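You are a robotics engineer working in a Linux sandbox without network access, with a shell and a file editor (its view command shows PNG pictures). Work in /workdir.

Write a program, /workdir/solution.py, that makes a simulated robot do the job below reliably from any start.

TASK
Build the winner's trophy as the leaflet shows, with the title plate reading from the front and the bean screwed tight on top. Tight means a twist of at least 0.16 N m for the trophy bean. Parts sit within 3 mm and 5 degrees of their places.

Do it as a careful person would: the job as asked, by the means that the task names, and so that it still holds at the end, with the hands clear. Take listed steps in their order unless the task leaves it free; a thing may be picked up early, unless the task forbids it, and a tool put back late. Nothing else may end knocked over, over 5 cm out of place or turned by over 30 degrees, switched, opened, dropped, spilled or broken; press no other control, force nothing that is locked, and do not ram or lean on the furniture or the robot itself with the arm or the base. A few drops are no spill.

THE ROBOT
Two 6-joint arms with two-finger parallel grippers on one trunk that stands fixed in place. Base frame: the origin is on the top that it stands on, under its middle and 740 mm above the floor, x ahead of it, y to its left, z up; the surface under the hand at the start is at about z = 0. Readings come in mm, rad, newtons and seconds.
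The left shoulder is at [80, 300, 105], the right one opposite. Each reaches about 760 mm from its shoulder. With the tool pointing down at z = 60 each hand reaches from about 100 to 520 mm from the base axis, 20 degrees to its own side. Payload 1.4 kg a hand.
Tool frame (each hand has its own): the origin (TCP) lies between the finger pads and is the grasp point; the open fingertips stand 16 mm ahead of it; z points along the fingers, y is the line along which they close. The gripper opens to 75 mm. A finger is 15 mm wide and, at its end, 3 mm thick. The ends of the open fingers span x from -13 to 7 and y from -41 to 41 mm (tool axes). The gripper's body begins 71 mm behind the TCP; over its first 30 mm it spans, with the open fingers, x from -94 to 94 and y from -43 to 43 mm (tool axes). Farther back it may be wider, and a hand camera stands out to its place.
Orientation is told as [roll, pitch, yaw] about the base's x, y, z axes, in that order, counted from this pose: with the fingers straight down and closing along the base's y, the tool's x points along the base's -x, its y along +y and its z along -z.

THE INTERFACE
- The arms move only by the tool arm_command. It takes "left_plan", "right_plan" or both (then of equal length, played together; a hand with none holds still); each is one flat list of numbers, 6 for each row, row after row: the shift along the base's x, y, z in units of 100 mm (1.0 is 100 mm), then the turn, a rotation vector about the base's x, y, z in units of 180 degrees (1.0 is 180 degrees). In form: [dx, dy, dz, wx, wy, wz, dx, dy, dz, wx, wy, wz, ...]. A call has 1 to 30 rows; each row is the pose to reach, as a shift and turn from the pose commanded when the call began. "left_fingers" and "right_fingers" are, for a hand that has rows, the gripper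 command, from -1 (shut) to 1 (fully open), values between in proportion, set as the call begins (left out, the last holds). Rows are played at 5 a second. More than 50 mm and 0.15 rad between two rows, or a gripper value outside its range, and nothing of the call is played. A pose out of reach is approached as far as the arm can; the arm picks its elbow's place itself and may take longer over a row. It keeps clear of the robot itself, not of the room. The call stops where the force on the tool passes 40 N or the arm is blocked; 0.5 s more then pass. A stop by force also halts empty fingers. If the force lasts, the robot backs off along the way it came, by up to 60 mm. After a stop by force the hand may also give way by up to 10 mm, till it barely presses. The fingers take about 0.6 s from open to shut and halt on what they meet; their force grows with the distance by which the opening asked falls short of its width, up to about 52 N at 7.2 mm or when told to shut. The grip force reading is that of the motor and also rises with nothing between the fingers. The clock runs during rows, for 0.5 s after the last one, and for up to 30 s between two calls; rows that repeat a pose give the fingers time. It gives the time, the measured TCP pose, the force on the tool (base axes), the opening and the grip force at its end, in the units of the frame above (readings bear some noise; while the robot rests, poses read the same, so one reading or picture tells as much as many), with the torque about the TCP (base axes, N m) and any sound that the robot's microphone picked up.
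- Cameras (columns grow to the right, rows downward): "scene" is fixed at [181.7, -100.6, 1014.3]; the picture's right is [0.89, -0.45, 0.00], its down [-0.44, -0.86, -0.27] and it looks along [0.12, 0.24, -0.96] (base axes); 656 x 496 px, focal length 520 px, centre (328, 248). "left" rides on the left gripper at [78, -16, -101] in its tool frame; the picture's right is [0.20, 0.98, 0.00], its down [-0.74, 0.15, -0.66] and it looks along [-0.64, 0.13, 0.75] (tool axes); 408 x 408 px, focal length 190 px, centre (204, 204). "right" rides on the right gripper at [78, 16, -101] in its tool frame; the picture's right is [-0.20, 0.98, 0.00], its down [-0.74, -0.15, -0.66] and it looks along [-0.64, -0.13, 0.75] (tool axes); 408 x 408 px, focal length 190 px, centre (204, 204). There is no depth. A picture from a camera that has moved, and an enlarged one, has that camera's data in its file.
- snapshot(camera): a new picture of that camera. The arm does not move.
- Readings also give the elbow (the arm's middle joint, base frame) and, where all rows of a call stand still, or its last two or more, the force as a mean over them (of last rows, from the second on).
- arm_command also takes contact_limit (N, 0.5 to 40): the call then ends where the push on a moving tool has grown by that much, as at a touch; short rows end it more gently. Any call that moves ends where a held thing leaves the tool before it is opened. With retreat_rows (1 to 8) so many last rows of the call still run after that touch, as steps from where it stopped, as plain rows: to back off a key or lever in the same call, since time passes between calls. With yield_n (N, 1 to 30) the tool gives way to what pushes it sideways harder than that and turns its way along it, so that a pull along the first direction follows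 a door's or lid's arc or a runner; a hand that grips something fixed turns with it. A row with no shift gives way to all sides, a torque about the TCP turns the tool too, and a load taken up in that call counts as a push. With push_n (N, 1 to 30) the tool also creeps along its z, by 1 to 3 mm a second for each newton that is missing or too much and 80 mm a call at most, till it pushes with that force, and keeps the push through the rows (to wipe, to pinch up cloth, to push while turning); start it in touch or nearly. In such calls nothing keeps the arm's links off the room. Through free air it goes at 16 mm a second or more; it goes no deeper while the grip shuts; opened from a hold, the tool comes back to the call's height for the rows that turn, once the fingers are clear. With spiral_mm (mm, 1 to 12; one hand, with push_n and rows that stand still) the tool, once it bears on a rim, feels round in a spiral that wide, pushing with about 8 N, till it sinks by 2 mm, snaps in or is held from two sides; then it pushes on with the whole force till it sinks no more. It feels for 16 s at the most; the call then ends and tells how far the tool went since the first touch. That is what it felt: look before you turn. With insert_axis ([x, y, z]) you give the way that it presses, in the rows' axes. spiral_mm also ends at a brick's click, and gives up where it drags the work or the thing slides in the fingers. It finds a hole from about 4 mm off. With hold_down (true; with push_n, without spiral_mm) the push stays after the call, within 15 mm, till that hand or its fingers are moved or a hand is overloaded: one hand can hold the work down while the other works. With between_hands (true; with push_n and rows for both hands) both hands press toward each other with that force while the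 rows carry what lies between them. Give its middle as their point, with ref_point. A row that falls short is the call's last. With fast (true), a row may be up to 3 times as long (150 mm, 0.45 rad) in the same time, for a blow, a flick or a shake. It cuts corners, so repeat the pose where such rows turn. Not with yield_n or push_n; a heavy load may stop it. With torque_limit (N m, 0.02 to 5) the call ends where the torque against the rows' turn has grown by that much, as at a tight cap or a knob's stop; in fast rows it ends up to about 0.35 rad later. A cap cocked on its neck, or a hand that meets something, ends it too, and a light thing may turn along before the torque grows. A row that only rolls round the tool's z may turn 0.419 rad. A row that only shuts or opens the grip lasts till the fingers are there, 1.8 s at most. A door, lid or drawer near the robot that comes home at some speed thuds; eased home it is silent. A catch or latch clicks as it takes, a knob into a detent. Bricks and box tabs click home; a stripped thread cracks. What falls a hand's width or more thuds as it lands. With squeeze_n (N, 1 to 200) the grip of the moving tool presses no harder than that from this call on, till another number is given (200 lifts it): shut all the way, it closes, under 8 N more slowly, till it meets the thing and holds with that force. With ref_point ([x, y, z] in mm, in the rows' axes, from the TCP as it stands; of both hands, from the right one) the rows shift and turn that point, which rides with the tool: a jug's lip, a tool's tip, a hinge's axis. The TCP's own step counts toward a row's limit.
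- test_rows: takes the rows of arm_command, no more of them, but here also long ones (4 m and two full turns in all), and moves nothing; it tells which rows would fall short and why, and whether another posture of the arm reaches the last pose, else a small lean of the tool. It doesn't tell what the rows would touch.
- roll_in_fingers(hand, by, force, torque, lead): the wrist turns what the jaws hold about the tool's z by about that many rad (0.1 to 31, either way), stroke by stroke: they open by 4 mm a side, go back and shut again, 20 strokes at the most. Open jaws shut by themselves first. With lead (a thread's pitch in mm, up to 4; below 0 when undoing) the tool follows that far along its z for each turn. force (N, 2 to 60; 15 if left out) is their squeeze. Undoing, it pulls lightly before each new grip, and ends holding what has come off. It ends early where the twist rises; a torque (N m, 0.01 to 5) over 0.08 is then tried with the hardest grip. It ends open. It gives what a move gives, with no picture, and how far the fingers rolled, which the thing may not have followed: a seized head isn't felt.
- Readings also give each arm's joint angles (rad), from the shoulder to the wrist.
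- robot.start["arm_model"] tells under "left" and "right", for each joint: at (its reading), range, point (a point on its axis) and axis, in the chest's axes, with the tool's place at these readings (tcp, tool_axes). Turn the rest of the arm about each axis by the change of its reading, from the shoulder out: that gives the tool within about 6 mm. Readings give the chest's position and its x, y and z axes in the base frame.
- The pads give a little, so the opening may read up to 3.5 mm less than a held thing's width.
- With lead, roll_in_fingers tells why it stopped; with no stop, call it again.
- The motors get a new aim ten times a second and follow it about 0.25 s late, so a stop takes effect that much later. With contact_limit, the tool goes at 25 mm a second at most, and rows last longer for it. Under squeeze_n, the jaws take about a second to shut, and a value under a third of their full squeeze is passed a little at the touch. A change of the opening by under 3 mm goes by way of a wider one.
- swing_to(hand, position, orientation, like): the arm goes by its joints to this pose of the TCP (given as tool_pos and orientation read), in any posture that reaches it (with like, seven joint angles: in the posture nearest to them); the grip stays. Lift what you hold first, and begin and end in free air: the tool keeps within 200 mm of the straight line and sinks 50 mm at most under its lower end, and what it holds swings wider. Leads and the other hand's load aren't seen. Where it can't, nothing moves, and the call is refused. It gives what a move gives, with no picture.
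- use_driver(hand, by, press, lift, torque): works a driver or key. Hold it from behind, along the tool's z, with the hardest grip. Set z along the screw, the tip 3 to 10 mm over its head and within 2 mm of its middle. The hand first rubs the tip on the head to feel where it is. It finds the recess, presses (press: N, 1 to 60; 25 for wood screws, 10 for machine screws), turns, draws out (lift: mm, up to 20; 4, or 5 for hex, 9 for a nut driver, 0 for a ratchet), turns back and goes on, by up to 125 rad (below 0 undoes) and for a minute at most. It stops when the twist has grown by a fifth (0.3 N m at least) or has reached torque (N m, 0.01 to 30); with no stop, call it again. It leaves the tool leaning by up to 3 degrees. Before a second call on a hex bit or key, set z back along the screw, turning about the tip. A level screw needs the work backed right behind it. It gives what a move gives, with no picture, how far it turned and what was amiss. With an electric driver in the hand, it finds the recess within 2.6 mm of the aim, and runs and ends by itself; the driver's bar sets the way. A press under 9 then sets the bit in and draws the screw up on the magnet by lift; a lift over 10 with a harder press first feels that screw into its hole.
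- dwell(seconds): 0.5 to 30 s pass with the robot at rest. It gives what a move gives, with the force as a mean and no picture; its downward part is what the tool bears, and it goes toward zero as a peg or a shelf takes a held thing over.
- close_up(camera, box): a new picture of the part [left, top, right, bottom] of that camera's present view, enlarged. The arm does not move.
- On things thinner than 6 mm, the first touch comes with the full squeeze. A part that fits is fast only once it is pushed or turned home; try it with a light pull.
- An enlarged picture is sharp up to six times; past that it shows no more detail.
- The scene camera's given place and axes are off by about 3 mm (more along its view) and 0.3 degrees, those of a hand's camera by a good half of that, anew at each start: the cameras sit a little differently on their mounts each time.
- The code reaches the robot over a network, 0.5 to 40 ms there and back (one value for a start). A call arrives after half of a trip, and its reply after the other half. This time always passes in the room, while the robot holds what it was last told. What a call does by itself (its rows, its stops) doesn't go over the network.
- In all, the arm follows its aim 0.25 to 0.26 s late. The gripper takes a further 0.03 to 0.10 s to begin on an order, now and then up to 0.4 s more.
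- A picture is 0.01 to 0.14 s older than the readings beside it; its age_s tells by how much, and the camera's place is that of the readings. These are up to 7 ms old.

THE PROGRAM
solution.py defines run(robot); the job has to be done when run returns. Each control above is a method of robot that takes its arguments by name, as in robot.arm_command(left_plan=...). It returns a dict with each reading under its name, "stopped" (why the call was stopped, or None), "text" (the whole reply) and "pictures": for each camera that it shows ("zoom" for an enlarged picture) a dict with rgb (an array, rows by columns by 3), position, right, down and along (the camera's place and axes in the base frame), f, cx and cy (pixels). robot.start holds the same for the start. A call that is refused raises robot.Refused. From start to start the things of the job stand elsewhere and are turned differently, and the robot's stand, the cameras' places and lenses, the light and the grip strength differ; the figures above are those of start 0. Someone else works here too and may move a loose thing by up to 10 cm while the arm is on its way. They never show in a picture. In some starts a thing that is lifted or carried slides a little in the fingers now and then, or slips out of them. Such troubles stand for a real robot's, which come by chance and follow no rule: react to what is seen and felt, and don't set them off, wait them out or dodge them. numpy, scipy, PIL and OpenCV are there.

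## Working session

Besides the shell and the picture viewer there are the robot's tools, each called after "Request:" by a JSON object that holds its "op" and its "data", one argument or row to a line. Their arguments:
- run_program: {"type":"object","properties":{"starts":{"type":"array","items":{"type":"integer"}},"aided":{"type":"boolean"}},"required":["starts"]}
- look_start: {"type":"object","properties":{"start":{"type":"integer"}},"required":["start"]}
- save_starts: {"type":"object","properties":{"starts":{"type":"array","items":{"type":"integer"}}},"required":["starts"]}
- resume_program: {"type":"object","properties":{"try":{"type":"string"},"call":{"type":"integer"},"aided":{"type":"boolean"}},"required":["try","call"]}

Start 0 reads:
time: 0.0
left_tool_pos: [397.4, 294.6, 115.8]
left_orientation: [-0.01, 0.011, 0.004]
left_contact_force: [0.4, 0.2, -0.1]
left_moment: [-0.03, -0.02, 0.01]
left_opening: 75.2
left_grip_force: 0.0
left_joint angles: [0.009, 0.438, 0.0, 1.328, 1.386, 1.56, 0.012]
left_elbow: [192.0, 299.0, 344.1]
right_tool_pos: [398.9, -294.7, 120.5]
right_orientation: [0.009, 0.019, -0.002]
right_contact_force: [0.1, 0.4, -0.5]
right_moment: [0.03, 0.0, 0.02]
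right_opening: 75.2
right_grip_force: 0.0
right_joint angles: [0.01, 0.454, 0.0, 1.286, 1.421, 1.562, 0.01]
right_elbow: [196.2, -299.0, 342.0]
chest position: [-0.1, -0.1, 104.7]
chest axes: [[1.0, 0.0, 0.0], [0.0, 1.0, 0.0], [0.0, 0.0, 1.0]]
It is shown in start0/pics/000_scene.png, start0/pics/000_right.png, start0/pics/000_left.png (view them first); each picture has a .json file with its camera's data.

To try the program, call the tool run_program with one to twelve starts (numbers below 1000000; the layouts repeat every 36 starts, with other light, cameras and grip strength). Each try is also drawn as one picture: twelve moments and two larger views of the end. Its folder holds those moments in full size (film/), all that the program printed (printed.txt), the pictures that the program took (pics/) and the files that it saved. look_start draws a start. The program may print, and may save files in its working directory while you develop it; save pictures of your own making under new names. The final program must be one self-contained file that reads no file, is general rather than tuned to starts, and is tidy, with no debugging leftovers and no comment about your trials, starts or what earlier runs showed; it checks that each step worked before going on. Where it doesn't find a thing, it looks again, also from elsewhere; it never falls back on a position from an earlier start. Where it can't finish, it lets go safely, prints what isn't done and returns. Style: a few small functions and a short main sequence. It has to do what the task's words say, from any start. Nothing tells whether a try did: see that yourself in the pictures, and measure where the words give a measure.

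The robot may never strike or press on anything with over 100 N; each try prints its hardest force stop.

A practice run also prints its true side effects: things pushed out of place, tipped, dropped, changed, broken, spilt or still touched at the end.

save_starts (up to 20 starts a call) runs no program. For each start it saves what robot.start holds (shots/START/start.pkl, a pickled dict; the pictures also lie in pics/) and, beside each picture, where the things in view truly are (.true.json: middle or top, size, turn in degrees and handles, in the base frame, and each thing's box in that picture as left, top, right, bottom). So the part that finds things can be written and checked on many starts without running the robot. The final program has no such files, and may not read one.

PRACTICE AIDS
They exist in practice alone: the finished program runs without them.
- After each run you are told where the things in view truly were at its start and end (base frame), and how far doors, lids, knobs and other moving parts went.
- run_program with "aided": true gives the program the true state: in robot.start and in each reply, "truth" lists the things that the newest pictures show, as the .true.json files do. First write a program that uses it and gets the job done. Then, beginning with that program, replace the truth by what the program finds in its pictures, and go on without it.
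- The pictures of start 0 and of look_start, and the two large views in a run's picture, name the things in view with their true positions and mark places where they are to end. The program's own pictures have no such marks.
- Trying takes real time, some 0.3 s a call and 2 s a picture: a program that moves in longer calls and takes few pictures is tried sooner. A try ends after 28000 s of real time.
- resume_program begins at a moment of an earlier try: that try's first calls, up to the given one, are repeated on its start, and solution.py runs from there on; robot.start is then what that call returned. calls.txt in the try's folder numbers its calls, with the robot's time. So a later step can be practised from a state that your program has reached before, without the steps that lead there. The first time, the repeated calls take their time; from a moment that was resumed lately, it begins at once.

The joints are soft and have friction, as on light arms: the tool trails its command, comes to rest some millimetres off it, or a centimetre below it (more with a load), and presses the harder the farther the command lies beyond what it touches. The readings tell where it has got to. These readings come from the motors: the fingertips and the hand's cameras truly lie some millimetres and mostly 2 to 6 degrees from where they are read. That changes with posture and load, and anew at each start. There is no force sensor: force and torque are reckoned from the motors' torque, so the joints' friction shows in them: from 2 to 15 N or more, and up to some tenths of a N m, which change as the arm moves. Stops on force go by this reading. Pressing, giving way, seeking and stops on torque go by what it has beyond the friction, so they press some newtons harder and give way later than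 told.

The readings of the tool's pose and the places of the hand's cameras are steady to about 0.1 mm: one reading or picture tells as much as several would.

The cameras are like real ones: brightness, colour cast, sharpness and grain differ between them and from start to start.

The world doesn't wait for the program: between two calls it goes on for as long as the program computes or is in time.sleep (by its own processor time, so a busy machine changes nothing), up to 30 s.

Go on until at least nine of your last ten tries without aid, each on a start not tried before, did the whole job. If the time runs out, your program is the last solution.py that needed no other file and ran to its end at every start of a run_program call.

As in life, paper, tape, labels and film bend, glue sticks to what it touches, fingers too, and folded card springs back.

```bash
cd /workdir; ls -laR . | head -50; cat start0/pics/*.json; nproc; free -g; python3 -c "import cv2, scipy, numpy; print(cv2.__version__, scipy.__version__, numpy.__version__)"; pip list 2>/dev/null
```

```text
.:
total 16
drwxr-xr-x  4 agent agent 4096 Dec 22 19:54 .
drwxr-xr-x 22 root  root  4096 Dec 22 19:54 ..
drwxr-xr-x  2 agent agent 4096 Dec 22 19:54 pics
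drwxr-xr-x  3 agent agent 4096 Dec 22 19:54 start0

./pics:
total 8
drwxr-xr-x 2 agent agent 4096 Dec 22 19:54 .
drwxr-xr-x 4 agent agent 4096 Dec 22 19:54 ..

./start0:
total 12
drwxr-xr-x 3 agent agent 4096 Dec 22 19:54 .
drwxr-xr-x 4 agent agent 4096 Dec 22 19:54 ..
drwxr-xr-x 2 agent agent 4096 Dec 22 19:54 pics

./start0/pics:
total 892
drwxr-xr-x 2 agent agent   4096 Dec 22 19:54 .
drwxr-xr-x 3 agent agent   4096 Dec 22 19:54 ..
-rw-r--r-- 1 agent agent    195 Jan  1  1970 000_left.json
-rw-r--r-- 1 agent agent 201087 Jan  1  1970 000_left.png
-rw-r--r-- 1 agent agent    196 Jan  1  1970 000_right.json
-rw-r--r-- 1 agent agent 197435 Jan  1  1970 000_right.png
-rw-r--r-- 1 agent agent    197 Jan  1  1970 000_scene.json
-rw-r--r-- 1 agent agent 485829 Jan  1  1970 000_scene.png
{"position": [320.8, 279.5, 217.4], "right": [-0.2071, 0.9783, -0.0086], "down": [0.7443, 0.1632, 0.6476], "along": [0.6349, 0.1277, -0.7619], "f": 190.3, "cx": 204.0, "cy": 204.0, "age_s": 0.04}{"position": [324.2, -278.5, 223.3], "right": [0.2039, 0.979, 0.0048], "down": [0.7509, -0.1594, 0.6409], "along": [0.6281, -0.1271, -0.7676], "f": 190.3, "cx": 204.0, "cy": 204.0, "age_s": 0.026}{"position": [181.7, -100.6, 1014.3], "right": [0.8913, -0.4533, 0.0], "down": [-0.4365, -0.8582, -0.2702], "along": [0.1225, 0.2408, -0.9628], "f": 519.5, "cx": 328.0, "cy": 248.0, "age_s": 0.031}2
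               total        used        free      shared  buff/cache   available
Mem:               3           0           3           0           0           3
Swap:              0           0           0
4.12.0 1.16.1 2.3.5
```

View /workdir/start0/pics/000_scene.png

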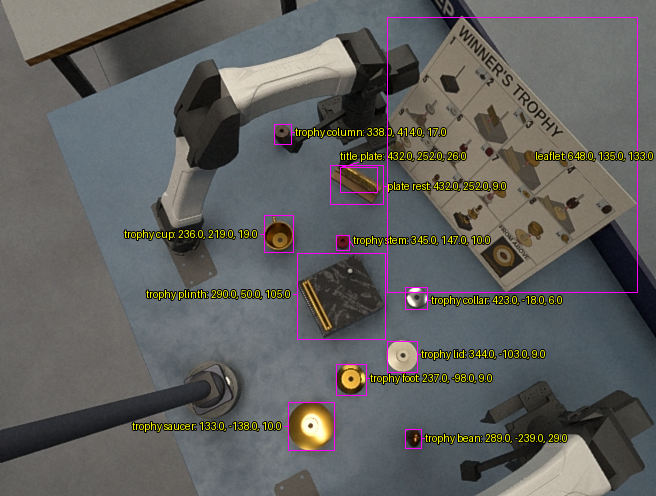

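View /workdir/start0/pics/000_right.png

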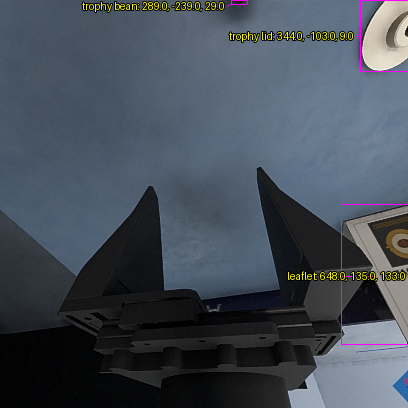

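View /workdir/start0/pics/000_left.png

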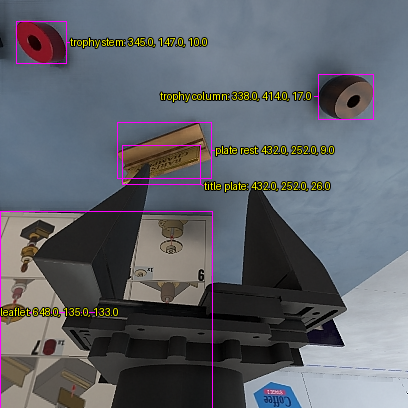

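Request:
{"op": "save_starts", "data": {
  "starts": [0,1,2,3,4,5,6,7,8,9,10,11,12,13,14,15,16,17,18,19]
}}

```text
shots/0: start.pkl, pics/000_scene.true.json, pics/000_right.true.json, pics/000_left.true.json
shots/1: start.pkl, pics/000_scene.true.json, pics/000_right.true.json, pics/000_left.true.json
shots/2: start.pkl, pics/000_scene.true.json, pics/000_right.true.json, pics/000_left.true.json
shots/3: start.pkl, pics/000_scene.true.json, pics/000_right.true.json, pics/000_left.true.json
shots/4: start.pkl, pics/000_scene.true.json, pics/000_right.true.json, pics/000_left.true.json
shots/5: start.pkl, pics/000_scene.true.json, pics/000_right.true.json, pics/000_left.true.json
shots/6: start.pkl, pics/000_scene.true.json, pics/000_right.true.json, pics/000_left.true.json
shots/7: start.pkl, pics/000_scene.true.json, pics/000_right.true.json, pics/000_left.true.json
shots/8: start.pkl, pics/000_scene.true.json, pics/000_right.true.json, pics/000_left.true.json
shots/9: start.pkl, pics/000_scene.true.json, pics/000_right.true.json, pics/000_left.true.json
shots/10: start.pkl, pics/000_scene.true.json, pics/000_right.true.json, pics/000_left.true.json
shots/11: start.pkl, pics/000_scene.true.json, pics/000_right.true.json, pics/000_left.true.json
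shots/12: start.pkl, pics/000_scene.true.json, pics/000_right.true.json, pics/000_left.true.json
shots/13: start.pkl, pics/000_scene.true.json, pics/000_right.true.json, pics/000_left.true.json
shots/14: start.pkl, pics/000_scene.true.json, pics/000_right.true.json, pics/000_left.true.json
shots/15: start.pkl, pics/000_scene.true.json, pics/000_right.true.json, pics/000_left.true.json
shots/16: start.pkl, pics/000_scene.true.json, pics/000_right.true.json, pics/000_left.true.json
shots/17: start.pkl, pics/000_scene.true.json, pics/000_right.true.json, pics/000_left.true.json
shots/18: start.pkl, pics/000_scene.true.json, pics/000_right.true.json, pics/000_left.true.json
shots/19: start.pkl, pics/000_scene.true.json, pics/000_right.true.json, pics/000_left.true.json
```

Request:
{"op": "look_start", "data": {
  "start": 1
}}

```text
time: 0.0
left_tool_pos: [399.5, 294.0, 115.3]
left_orientation: [-0.012, 0.003, 0.002]
left_contact_force: [0.2, -0.1, -0.7]
left_moment: [-0.01, -0.01, 0.0]
left_opening: 75.0
left_grip_force: 0.0
left_joint angles: [0.01, 0.44, 0.0, 1.326, 1.379, 1.559, 0.012]
left_elbow: [192.0, 299.1, 344.0]
right_tool_pos: [399.3, -295.1, 121.0]
right_orientation: [0.014, 0.017, 0.019]
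right_contact_force: [-0.7, 0.1, -1.3]
right_moment: [0.0, -0.02, 0.0]
right_opening: 75.0
right_grip_force: 0.1
right_joint angles: [0.009, 0.454, 0.0, 1.285, 1.419, 1.557, -0.01]
right_elbow: [196.1, -299.1, 341.9]
chest position: [-0.1, 0.0, 104.9]
chest axes: [[1.0, 0.0, 0.0], [0.0, 1.0, 0.0], [0.0, 0.0, 1.0]]
pictures: runs/002_start1/pics/000_scene.png, runs/002_start1/pics/000_right.png, runs/002_start1/pics/000_left.png
```

```bash
cd /workdir; cat shots/0/pics/000_scene.true.json; echo; ls shots/0 shots/0/pics; python3 -c "
import pickle
s=pickle.load(open('shots/0/start.pkl','rb'))
for k,v in s.items():
    if k=='pictures':
        for c,p in v.items(): print(c,{a:(b.shape if a=='rgb' else b) for a,b in p.items()})
    else: print(k,repr(v))
"
```

```text
{"time_s": 0.0, "things": [{"name": "title plate", "centre": [432.0, 252.0, 26.0], "size": [90.0, 3.0, 36.0], "yaw": -61.0, "tilt": 0, "foot_top_z": [8.0, 44.0], "box": [340, 167, 377, 192]}, {"name": "trophy foot", "centre": [237.0, -98.0, 9.0], "size": [56.0, 56.0, 18.0], "yaw": -177.0, "tilt": 0, "foot_top_z": [0.0, 18.0], "box": [336, 364, 366, 395]}, {"name": "trophy column", "centre": [338.0, 414.0, 17.0], "size": [34.0, 32.0, 34.0], "yaw": 112.0, "tilt": 0, "foot_top_z": [0.0, 34.0], "box": [274, 124, 291, 144]}, {"name": "trophy collar", "centre": [423.0, -18.0, 6.0], "size": [42.0, 42.0, 12.0], "yaw": 132.0, "tilt": 0, "foot_top_z": [0.0, 12.0], "box": [405, 287, 427, 309]}, {"name": "trophy stem", "centre": [345.0, 147.0, 10.0], "size": [26.0, 25.0, 20.0], "yaw": -50.0, "tilt": 0, "foot_top_z": [0.0, 20.0], "box": [336, 235, 349, 250]}, {"name": "trophy saucer", "centre": [133.0, -138.0, 10.0], "size": [84.0, 84.0, 20.0], "yaw": -102.0, "tilt": 0, "foot_top_z": [0.0, 20.0], "box": [288, 402, 334,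 450]}, {"name": "trophy cup", "centre": [236.0, 219.0, 19.0], "size": [78.0, 58.0, 38.0], "yaw": 79.0, "tilt": 0, "foot_top_z": [0.0, 38.0], "box": [264, 215, 293, 252]}, {"name": "trophy lid", "centre": [344.0, -103.0, 9.0], "size": [58.0, 58.0, 17.0], "yaw": 103.0, "tilt": 0, "foot_top_z": [0.0, 17.0], "box": [387, 341, 417, 372]}, {"name": "trophy bean", "centre": [289.0, -239.0, 29.0], "size": [31.0, 23.0, 58.0], "yaw": -129.0, "tilt": 0, "foot_top_z": [0.0, 58.0], "box": [405, 429, 421, 448]}, {"name": "plate rest", "centre": [432.0, 252.0, 9.0], "size": [104.0, 44.0, 17.0], "yaw": -61.0, "tilt": 0, "foot_top_z": [0.0, 17.0], "box": [330, 165, 383, 204]}, {"name": "trophy plinth", "centre": [290.0, 50.0, 105.0], "size": [116.0, 130.0, 211.0], "yaw": -90.0, "tilt": 0, "foot_top_z": [0.0, 211.0], "box": [297, 253, 385, 339]}, {"name": "leaflet", "centre": [648.0, 135.0, 133.0], "size": [420.0, 193.0, 265.0], "yaw": -81.0, "tilt": 0, "foot_top_z": [0.0, 265.0], "box": [387, 17, 637, 292]}]}
shots/0:
pics
start.pkl

shots/0/pics:
000_left.json
000_left.png
000_left.true.json
000_right.json
000_right.png
000_right.true.json
000_scene.json
000_scene.png
000_scene.true.json
stopped None
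text 'time: 0.0\nleft_tool_pos: [397.4, 294.6, 115.8]\nleft_orientation: [-0.01, 0.011, 0.004]\nleft_contact_force: [0.4, 0.2, -0.1]\nleft_moment: [-0.03, -0.02, 0.01]\nleft_opening: 75.2\nleft_grip_force: 0.0\nleft_joint angles: [0.009, 0.438, 0.0, 1.328, 1.386, 1.56, 0.012]\nleft_elbow: [192.0, 299.0, 344.1]\nright_tool_pos: [398.9, -294.7, 120.5]\nright_orientation: [0.009, 0.019, -0.002]\nright_contact_force: [0.1, 0.4, -0.5]\nright_moment: [0.03, 0.0, 0.02]\nright_opening: 75.2\nright_grip_force: 0.0\nright_joint angles: [0.01, 0.454, 0.0, 1.286, 1.421, 1.562, 0.01]\nright_elbow: [196.2, -299.0, 342.0]\nchest position: [-0.1, -0.1, 104.7]\nchest axes: [[1.0, 0.0, 0.0], [0.0, 1.0, 0.0], [0.0, 0.0, 1.0]]'
time 0.0
left_tool_pos [397.4, 294.6, 115.8]
left_orientation [-0.01, 0.011, 0.004]
left_contact_force [0.4, 0.2, -0.1]
left_moment [-0.03, -0.02, 0.01]
left_opening 75.2
left_grip_force 0.0
left_joint angles [0.009, 0.438, 0.0, 1.328, 1.386, 1.56, 0.012]
left_elbow [192.0, 299.0, 344.1]
right_tool_pos [398.9, -294.7, 120.5]
right_orientation [0.009, 0.019, -0.002]
right_contact_force [0.1, 0.4, -0.5]
right_moment [0.03, 0.0, 0.02]
right_opening 75.2
right_grip_force 0.0
right_joint angles [0.01, 0.454, 0.0, 1.286, 1.421, 1.562, 0.01]
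right_elbow [196.2, -299.0, 342.0]
chest position [-0.1, -0.1, 104.7]
chest axes [[1.0, 0.0, 0.0], [0.0, 1.0, 0.0], [0.0, 0.0, 1.0]]
scene {'position': array([ 181.7, -100.6, 1014.3]), 'right': array([ 0.8913, -0.4533,  0.    ]), 'down': array([-0.4365, -0.8582, -0.2702]), 'along': array([ 0.1225,  0.2408, -0.9628]), 'f': 519.5, 'cx': 328.0, 'cy': 248.0, 'age_s': 0.031, 'rgb': (496, 656, 3)}
right {'position': array([ 324.2, -278.5,  223.3]), 'right': array([0.2039, 0.979 , 0.0048]), 'down': array([ 0.7509, -0.1594,  0.6409]), 'along': array([ 0.6281, -0.1271, -0.7676]), 'f': 190.3, 'cx': 204.0, 'cy': 204.0, 'age_s': 0.026, 'rgb': (408, 408, 3)}
left {'position': array([320.8, 279.5, 217.4]), 'right': array([-0.2071,  0.9783, -0.0086]), 'down': array([0.7443, 0.1632, 0.6476]), 'along': array([ 0.6349,  0.1277, -0.7619]), 'f': 190.3, 'cx': 204.0, 'cy': 204.0, 'age_s': 0.04, 'rgb': (408, 408, 3)}
arm_model {'left': {'at': [0.00873, 0.43755, 0.0, 1.3275, 1.38632, 1.5598, 0.01222], 'range': [[-2.58309, 3.01942], [-1.53589, 2.05949], [0.0, 0.0], [0.03491, 3.05433], [-1.53589, 1.53589], [0.03491, 3.10669], [-2.05949, 2.05949]], 'point': [[60.0, 300.0, -40.9], [80.0, 299.8, 0.0], [80.0, 299.8, 0.0], [191.9, 298.8, 239.2], [443.8, 296.6, 250.7], [482.6, 296.3, 176.4], [442.8, 296.2, 141.5]], 'axis': [[0.0, 0.0, -1.0], [0.0088, 1.0, 0.0], [0.0, 0.0, 0.0], [0.0088, 1.0, 0.0], [0.0088, 1.0, 0.0], [0.9999, -0.0088, -0.0097], [0.0098, 0.011, 0.9999]], 'slides': [False, False, False, False, False, False, False], 'tcp': [397.5, 294.7, 10.9], 'tool_axes': [[-0.9999, -0.0035, 0.0099], [-0.0036, 0.9999, -0.0109], [-0.0098, -0.011, -0.9999]]}, 'right': {'at': [0.00977, 0.45466, 0.0, 1.28596, 1.42017, 1.56155, 0.01134], 'range': [[-2.58309, 3.01942], [-1.53589, 2.05949], [0.0, 0.0], [0.03491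, 3.05433], [-1.53589, 1.53589], [0.03491, 3.10669], [-2.05949, 2.05949]], 'point': [[60.0, -300.0, -40.9], [80.0, -299.8, 0.0], [80.0, -299.8, 0.0], [195.9, -298.7, 237.2], [447.5, -296.2, 254.9], [485.6, -295.9, 180.2], [445.4, -295.9, 145.7]], 'axis': [[0.0, 0.0, 1.0], [-0.0097, 1.0, 0.0], [0.0, 0.0, 0.0], [-0.0097, 1.0, 0.0], [-0.0097, 1.0, 0.0], [-0.9998, -0.0097, 0.0192], [-0.0193, 0.0091, -0.9998]], 'slides': [False, False, False, False, False, False, False], 'tcp': [398.9, -294.7, 15.5], 'tool_axes': [[-0.9998, 0.0016, 0.0193], [0.0018, 1.0, 0.009], [-0.0193, 0.0091, -0.9998]]}}
```

View /workdir/runs/002_start1/pics/000_scene.png

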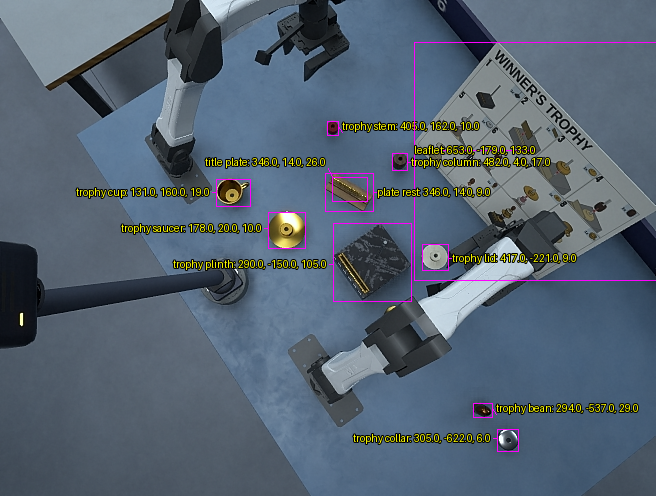

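```bash
cd /workdir; cat > solution.py <<'EOF'
def run(robot):
    for box in ([387,10,645,300],[400,20,530,150],[470,70,600,200],[520,130,650,260],[385,90,500,205],[430,170,560,300],[290,245,395,345],[320,150,395,215],[255,205,305,260],[280,330,430,455]):
        r = robot.close_up(camera="scene", box=box)
        print({k:(v.shape if k=='rgb' else v) for k,v in r['pictures']['zoom'].items()})
    print(r.keys(), r['text'])
EOF
```

```text
(no output)
```

Request:
{"op": "run_program", "data": {
  "starts": [0]
}}

```text
start 0: the program ran to its end; ended at 0 s after 10 calls; force stops 0; side effects: none; picture: runs/003_start0/film.png
truly, at the start (base frame, mm): title plate middle [432.0, 252.0, 26.0], turned -61.0 degrees; trophy foot middle [237.0, -98.0, 9.0], turned -177.0 degrees; trophy column middle [338.0, 414.0, 17.0], turned 112.0 degrees; trophy collar middle [423.0, -18.0, 6.0], turned 132.0 degrees; trophy stem middle [345.0, 147.0, 10.0], turned -50.0 degrees; trophy saucer middle [133.0, -138.0, 10.0], turned -102.0 degrees; trophy cup middle [236.0, 219.0, 19.0], turned 79.0 degrees; trophy lid middle [344.0, -103.0, 9.0], turned 103.0 degrees; trophy bean middle [289.0, -239.0, 29.0], turned -129.0 degrees; plate rest middle [432.0, 252.0, 9.0], turned -61.0 degrees; trophy plinth middle [290.0, 50.0, 105.0], turned -90.0 degrees; leaflet middle [648.0, 135.0, 133.0], turned -81.0 degrees
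truly, at the end (base frame, mm): title plate middle [432.0, 252.0, 26.0], turned -61.0 degrees; trophy foot middle [237.0, -98.0, 9.0], turned -177.0 degrees; trophy column middle [338.0, 414.0, 17.0], turned 112.0 degrees; trophy collar middle [423.0, -18.0, 6.0], turned 132.0 degrees; trophy stem middle [345.0, 147.0, 10.0], turned -50.0 degrees; trophy saucer middle [133.0, -138.0, 10.0], turned -102.0 degrees; trophy cup middle [236.0, 219.0, 19.0], turned 79.0 degrees; trophy lid middle [344.0, -103.0, 9.0], turned 103.0 degrees; trophy bean middle [289.0, -239.0, 29.0], turned -129.0 degrees; plate rest middle [432.0, 252.0, 9.0], turned -61.0 degrees; trophy plinth middle [290.0, 50.0, 105.0], turned -90.0 degrees; leaflet middle [648.0, 135.0, 133.0], turned -81.0 degrees
 407.1, 'age_s': 0.038, 'rgb': (496, 656, 3)}
{'position': array([ 181.7, -100.6, 1014.3]), 'right': array([ 0.8913, -0.4533,  0.    ]), 'down': array([-0.4365, -0.8582, -0.2702]), 'along': array([ 0.1225,  0.2408, -0.9628]), 'f': 1982.1, 'cx': -194.7, 'cy': 869.9, 'age_s': 0.044, 'rgb': (496, 656, 3)}
{'position': array([ 181.7, -100.6, 1014.3]), 'right': array([ 0.8913, -0.4533,  0.    ]), 'down': array([-0.4365, -0.8582, -0.2702]), 'along': array([ 0.1225,  0.2408, -0.9628]), 'f': 1982.1, 'cx': -461.8, 'cy': 679.1, 'age_s': 0.017, 'rgb': (496, 656, 3)}
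{'position': array([ 181.7, -100.6, 1014.3]), 'right': array([ 0.8913, -0.4533,  0.    ]), 'down': array([-0.4365, -0.8582, -0.2702]), 'along': array([ 0.1225,  0.2408, -0.9628]), 'f': 1982.1, 'cx': -595.4, 'cy': 450.2, 'age_s': 0.037, 'rgb': (496, 656, 3)}
{'position': array([ 181.7, -100.6, 1014.3]), 'right': array([ 0.8913, -0.4533,  0.    ]), 'down': array([-0.4365, -0.8582, -0.2702]), 'along': array([ 0.1225,  0.2408, -0.9628]), 'f': 2240.6, 'cx': -165.8, 'cy': 681.5, 'age_s': 0.044, 'rgb': (496, 656, 3)}
{'position': array([ 181.7, -100.6, 1014.3]), 'right': array([ 0.8913, -0.4533,  0.    ]), 'down': array([-0.4365, -0.8582, -0.2702]), 'along': array([ 0.1225,  0.2408, -0.9628]), 'f': 1982.1, 'cx': -309.2, 'cy': 297.6, 'age_s': 0.03, 'rgb': (496, 656, 3)}
{'position': array([ 181.7, -100.6, 1014.3]), 'right': array([ 0.8913, -0.4533,  0.    ]), 'down': array([-0.4365, -0.8582, -0.2702]), 'along': array([ 0.1225,  0.2408, -0.9628]), 'f': 2576.7, 'cx': 256.1, 'cy': 14.9, 'age_s': 0.027, 'rgb': (496, 656, 3)}
{'position': array([ 181.7, -100.6, 1014.3]), 'right': array([ 0.8913, -0.4533,  0.    ]), 'down': array([-0.4365, -0.8582, -0.2702]), 'along': array([ 0.1225,  0.2408, -0.9628]), 'f': 3964.2, 'cx': 102.9, 'cy': 747.8, 'age_s': 0.033, 'rgb': (496, 656, 3)}
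{'position': array([ 181.7, -100.6, 1014.3]), 'right': array([ 0.8913, -0.4533,  0.    ]), 'down': array([-0.4365, -0.8582, -0.2702]), 'along': array([ 0.1225,  0.2408, -0.9628]), 'f': 4685.0, 'cx': 760.9, 'cy': 387.8, 'age_s': 0.03, 'rgb': (496, 656, 3)}
{'position': array([ 181.7, -100.6, 1014.3]), 'right': array([ 0.8913, -0.4533,  0.    ]), 'down': array([-0.4365, -0.8582, -0.2702]), 'along': array([ 0.1225,  0.2408, -0.9628]), 'f': 2061.4, 'cx': 220.9, 'cy': -325.4, 'age_s': 0.036, 'rgb': (496, 656, 3)}
dict_keys(['stopped', 'text', '3.97 times; it has an f, cx and cy of its own', 'pictures']) 3.97 times; it has an f, cx and cy of its own
```

Request:
{"op": "save_starts", "data": {
  "starts": [20,21,22,23,24,25,26,27,28,29,30,31,32,33,34,35]
}}

```text
shots/20: start.pkl, pics/000_scene.true.json, pics/000_right.true.json, pics/000_left.true.json
shots/21: start.pkl, pics/000_scene.true.json, pics/000_right.true.json, pics/000_left.true.json
shots/22: start.pkl, pics/000_scene.true.json, pics/000_right.true.json, pics/000_left.true.json
shots/23: start.pkl, pics/000_scene.true.json, pics/000_right.true.json, pics/000_left.true.json
shots/24: start.pkl, pics/000_scene.true.json, pics/000_right.true.json, pics/000_left.true.json
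shots/25: start.pkl, pics/000_scene.true.json, pics/000_right.true.json, pics/000_left.true.json
shots/26: start.pkl, pics/000_scene.true.json, pics/000_right.true.json, pics/000_left.true.json
shots/27: start.pkl, pics/000_scene.true.json, pics/000_right.true.json, pics/000_left.true.json
shots/28: start.pkl, pics/000_scene.true.json, pics/000_right.true.json, pics/000_left.true.json
shots/29: start.pkl, pics/000_scene.true.json, pics/000_right.true.json, pics/000_left.true.json
shots/30: start.pkl, pics/000_scene.true.json, pics/000_right.true.json, pics/000_left.true.json
shots/31: start.pkl, pics/000_scene.true.json, pics/000_right.true.json, pics/000_left.true.json
shots/32: start.pkl, pics/000_scene.true.json, pics/000_right.true.json, pics/000_left.true.json
shots/33: start.pkl, pics/000_scene.true.json, pics/000_right.true.json, pics/000_left.true.json
shots/34: start.pkl, pics/000_scene.true.json, pics/000_right.true.json, pics/000_left.true.json
shots/35: start.pkl, pics/000_scene.true.json, pics/000_right.true.json, pics/000_left.true.json
```

```bash
cd /workdir; ls runs/003_start0 runs/003_start0/*; cat runs/003_start0/calls.txt
```

```text
runs/003_start0/calls.txt
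runs/003_start0/film.png
runs/003_start0/printed.txt
runs/003_start0/solution.py

runs/003_start0:
calls.txt
film
film.png
pics
printed.txt
solution.py

runs/003_start0/film:
00_0s.png
01_0s.png
02_0s.png
03_0s.png
04_0s.png
05_0s.png
06_0s.png
07_0s.png
08_0s.png
09_0s.png
10_0s.png
11_0s.png

runs/003_start0/pics:
000_left.json
000_left.png
000_right.json
000_right.png
000_scene.json
000_scene.png
001_zoom.json
001_zoom.png
002_zoom.json
002_zoom.png
003_zoom.json
003_zoom.png
004_zoom.json
004_zoom.png
005_zoom.json
005_zoom.png
006_zoom.json
006_zoom.png
007_zoom.json
007_zoom.png
008_zoom.json
008_zoom.png
009_zoom.json
009_zoom.png
010_zoom.json
010_zoom.png
1 0.0 s close_up
2 0.1 s close_up
3 0.1 s close_up
4 0.1 s close_up
5 0.2 s close_up
6 0.2 s close_up
7 0.2 s close_up
8 0.3 s close_up
9 0.3 s close_up
10 0.3 s close_up
```

View /workdir/runs/003_start0/pics/001_zoom.png

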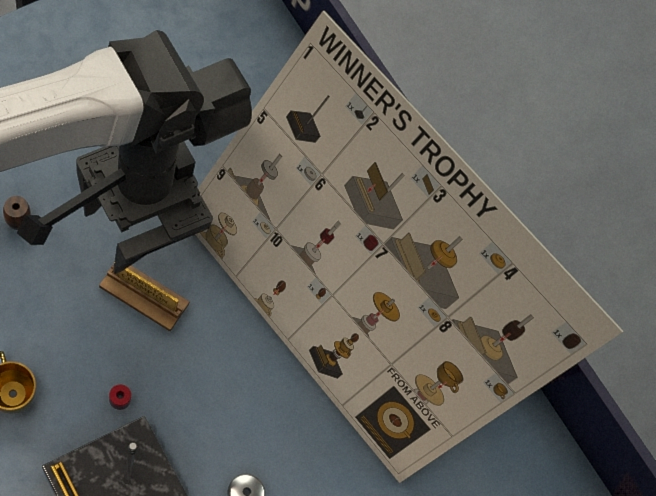

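View /workdir/runs/003_start0/film.png

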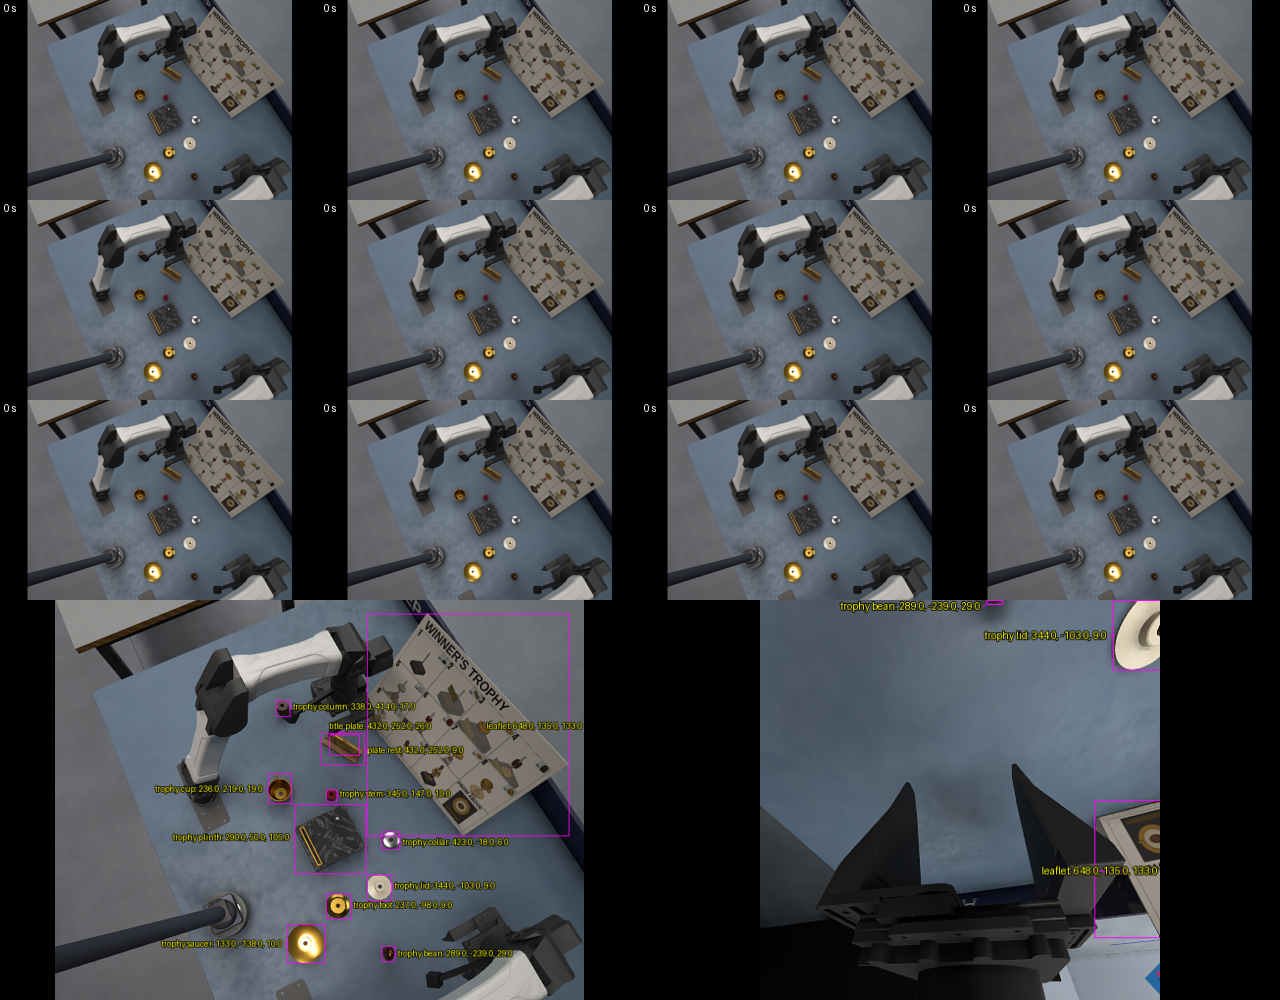

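```bash
cd /workdir; mkdir -p tmp; cat > tmp/rect.py <<'EOF'
import cv2, json, numpy as np
d='runs/003_start0/pics/'
j=json.load(open(d+'001_zoom.json'))
# corners in zoom 1
src=np.float32([[325,11],[623,331],[401,482]])
def norm(p,j): return np.array([(p[0]-j['cx'])/j['f'],(p[1]-j['cy'])/j['f']])
def ray(p,j):
    n=norm(p,j); return np.array(j['along'])+n[0]*np.array(j['right'])+n[1]*np.array(j['down'])
C=np.array(j['position'])
def atz(p,z): 
    r=ray(p,j); return C+r*(z-C[2])/r[2]
A=atz(src[0],265);B=atz(src[1],265);D=atz(src[2],0)
print(A,B,D,np.linalg.norm(A-B),np.linalg.norm(B-D))
S=4
W,H=420*S,300*S
u,v=np.meshgrid(np.arange(W)/W,np.arange(H)/H)
P=A+u[...,None]*(B-A)+v[...,None]*(D-B)
out=np.zeros((H,W,3),np.uint8)
for i in range(1,7):
    jj=json.load(open(d+'%03d_zoom.json'%i)); im=cv2.imread(d+'%03d_zoom.png'%i)
    Q=P-C; z=Q@jj['along']; x=(Q@jj['right']/z*jj['f']+jj['cx']).astype(np.float32); y=(Q@jj['down']/z*jj['f']+jj['cy']).astype(np.float32)
    w=cv2.remap(im,x,y,cv2.INTER_CUBIC); m=(x>1)&(x<654)&(y>1)&(y<494)
    out[m]=w[m]
cv2.imwrite('tmp/leaf.png',cv2.convertScaleAbs(out,alpha=1.5))
EOF
python3 tmp/rect.py
```

```text
[669.00917608 349.55255318 265.        ] [731.55990637 -64.77457326 265.        ] [585.81100711 -87.90299979   0.        ] 419.02214925759387 303.3194120849626
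```

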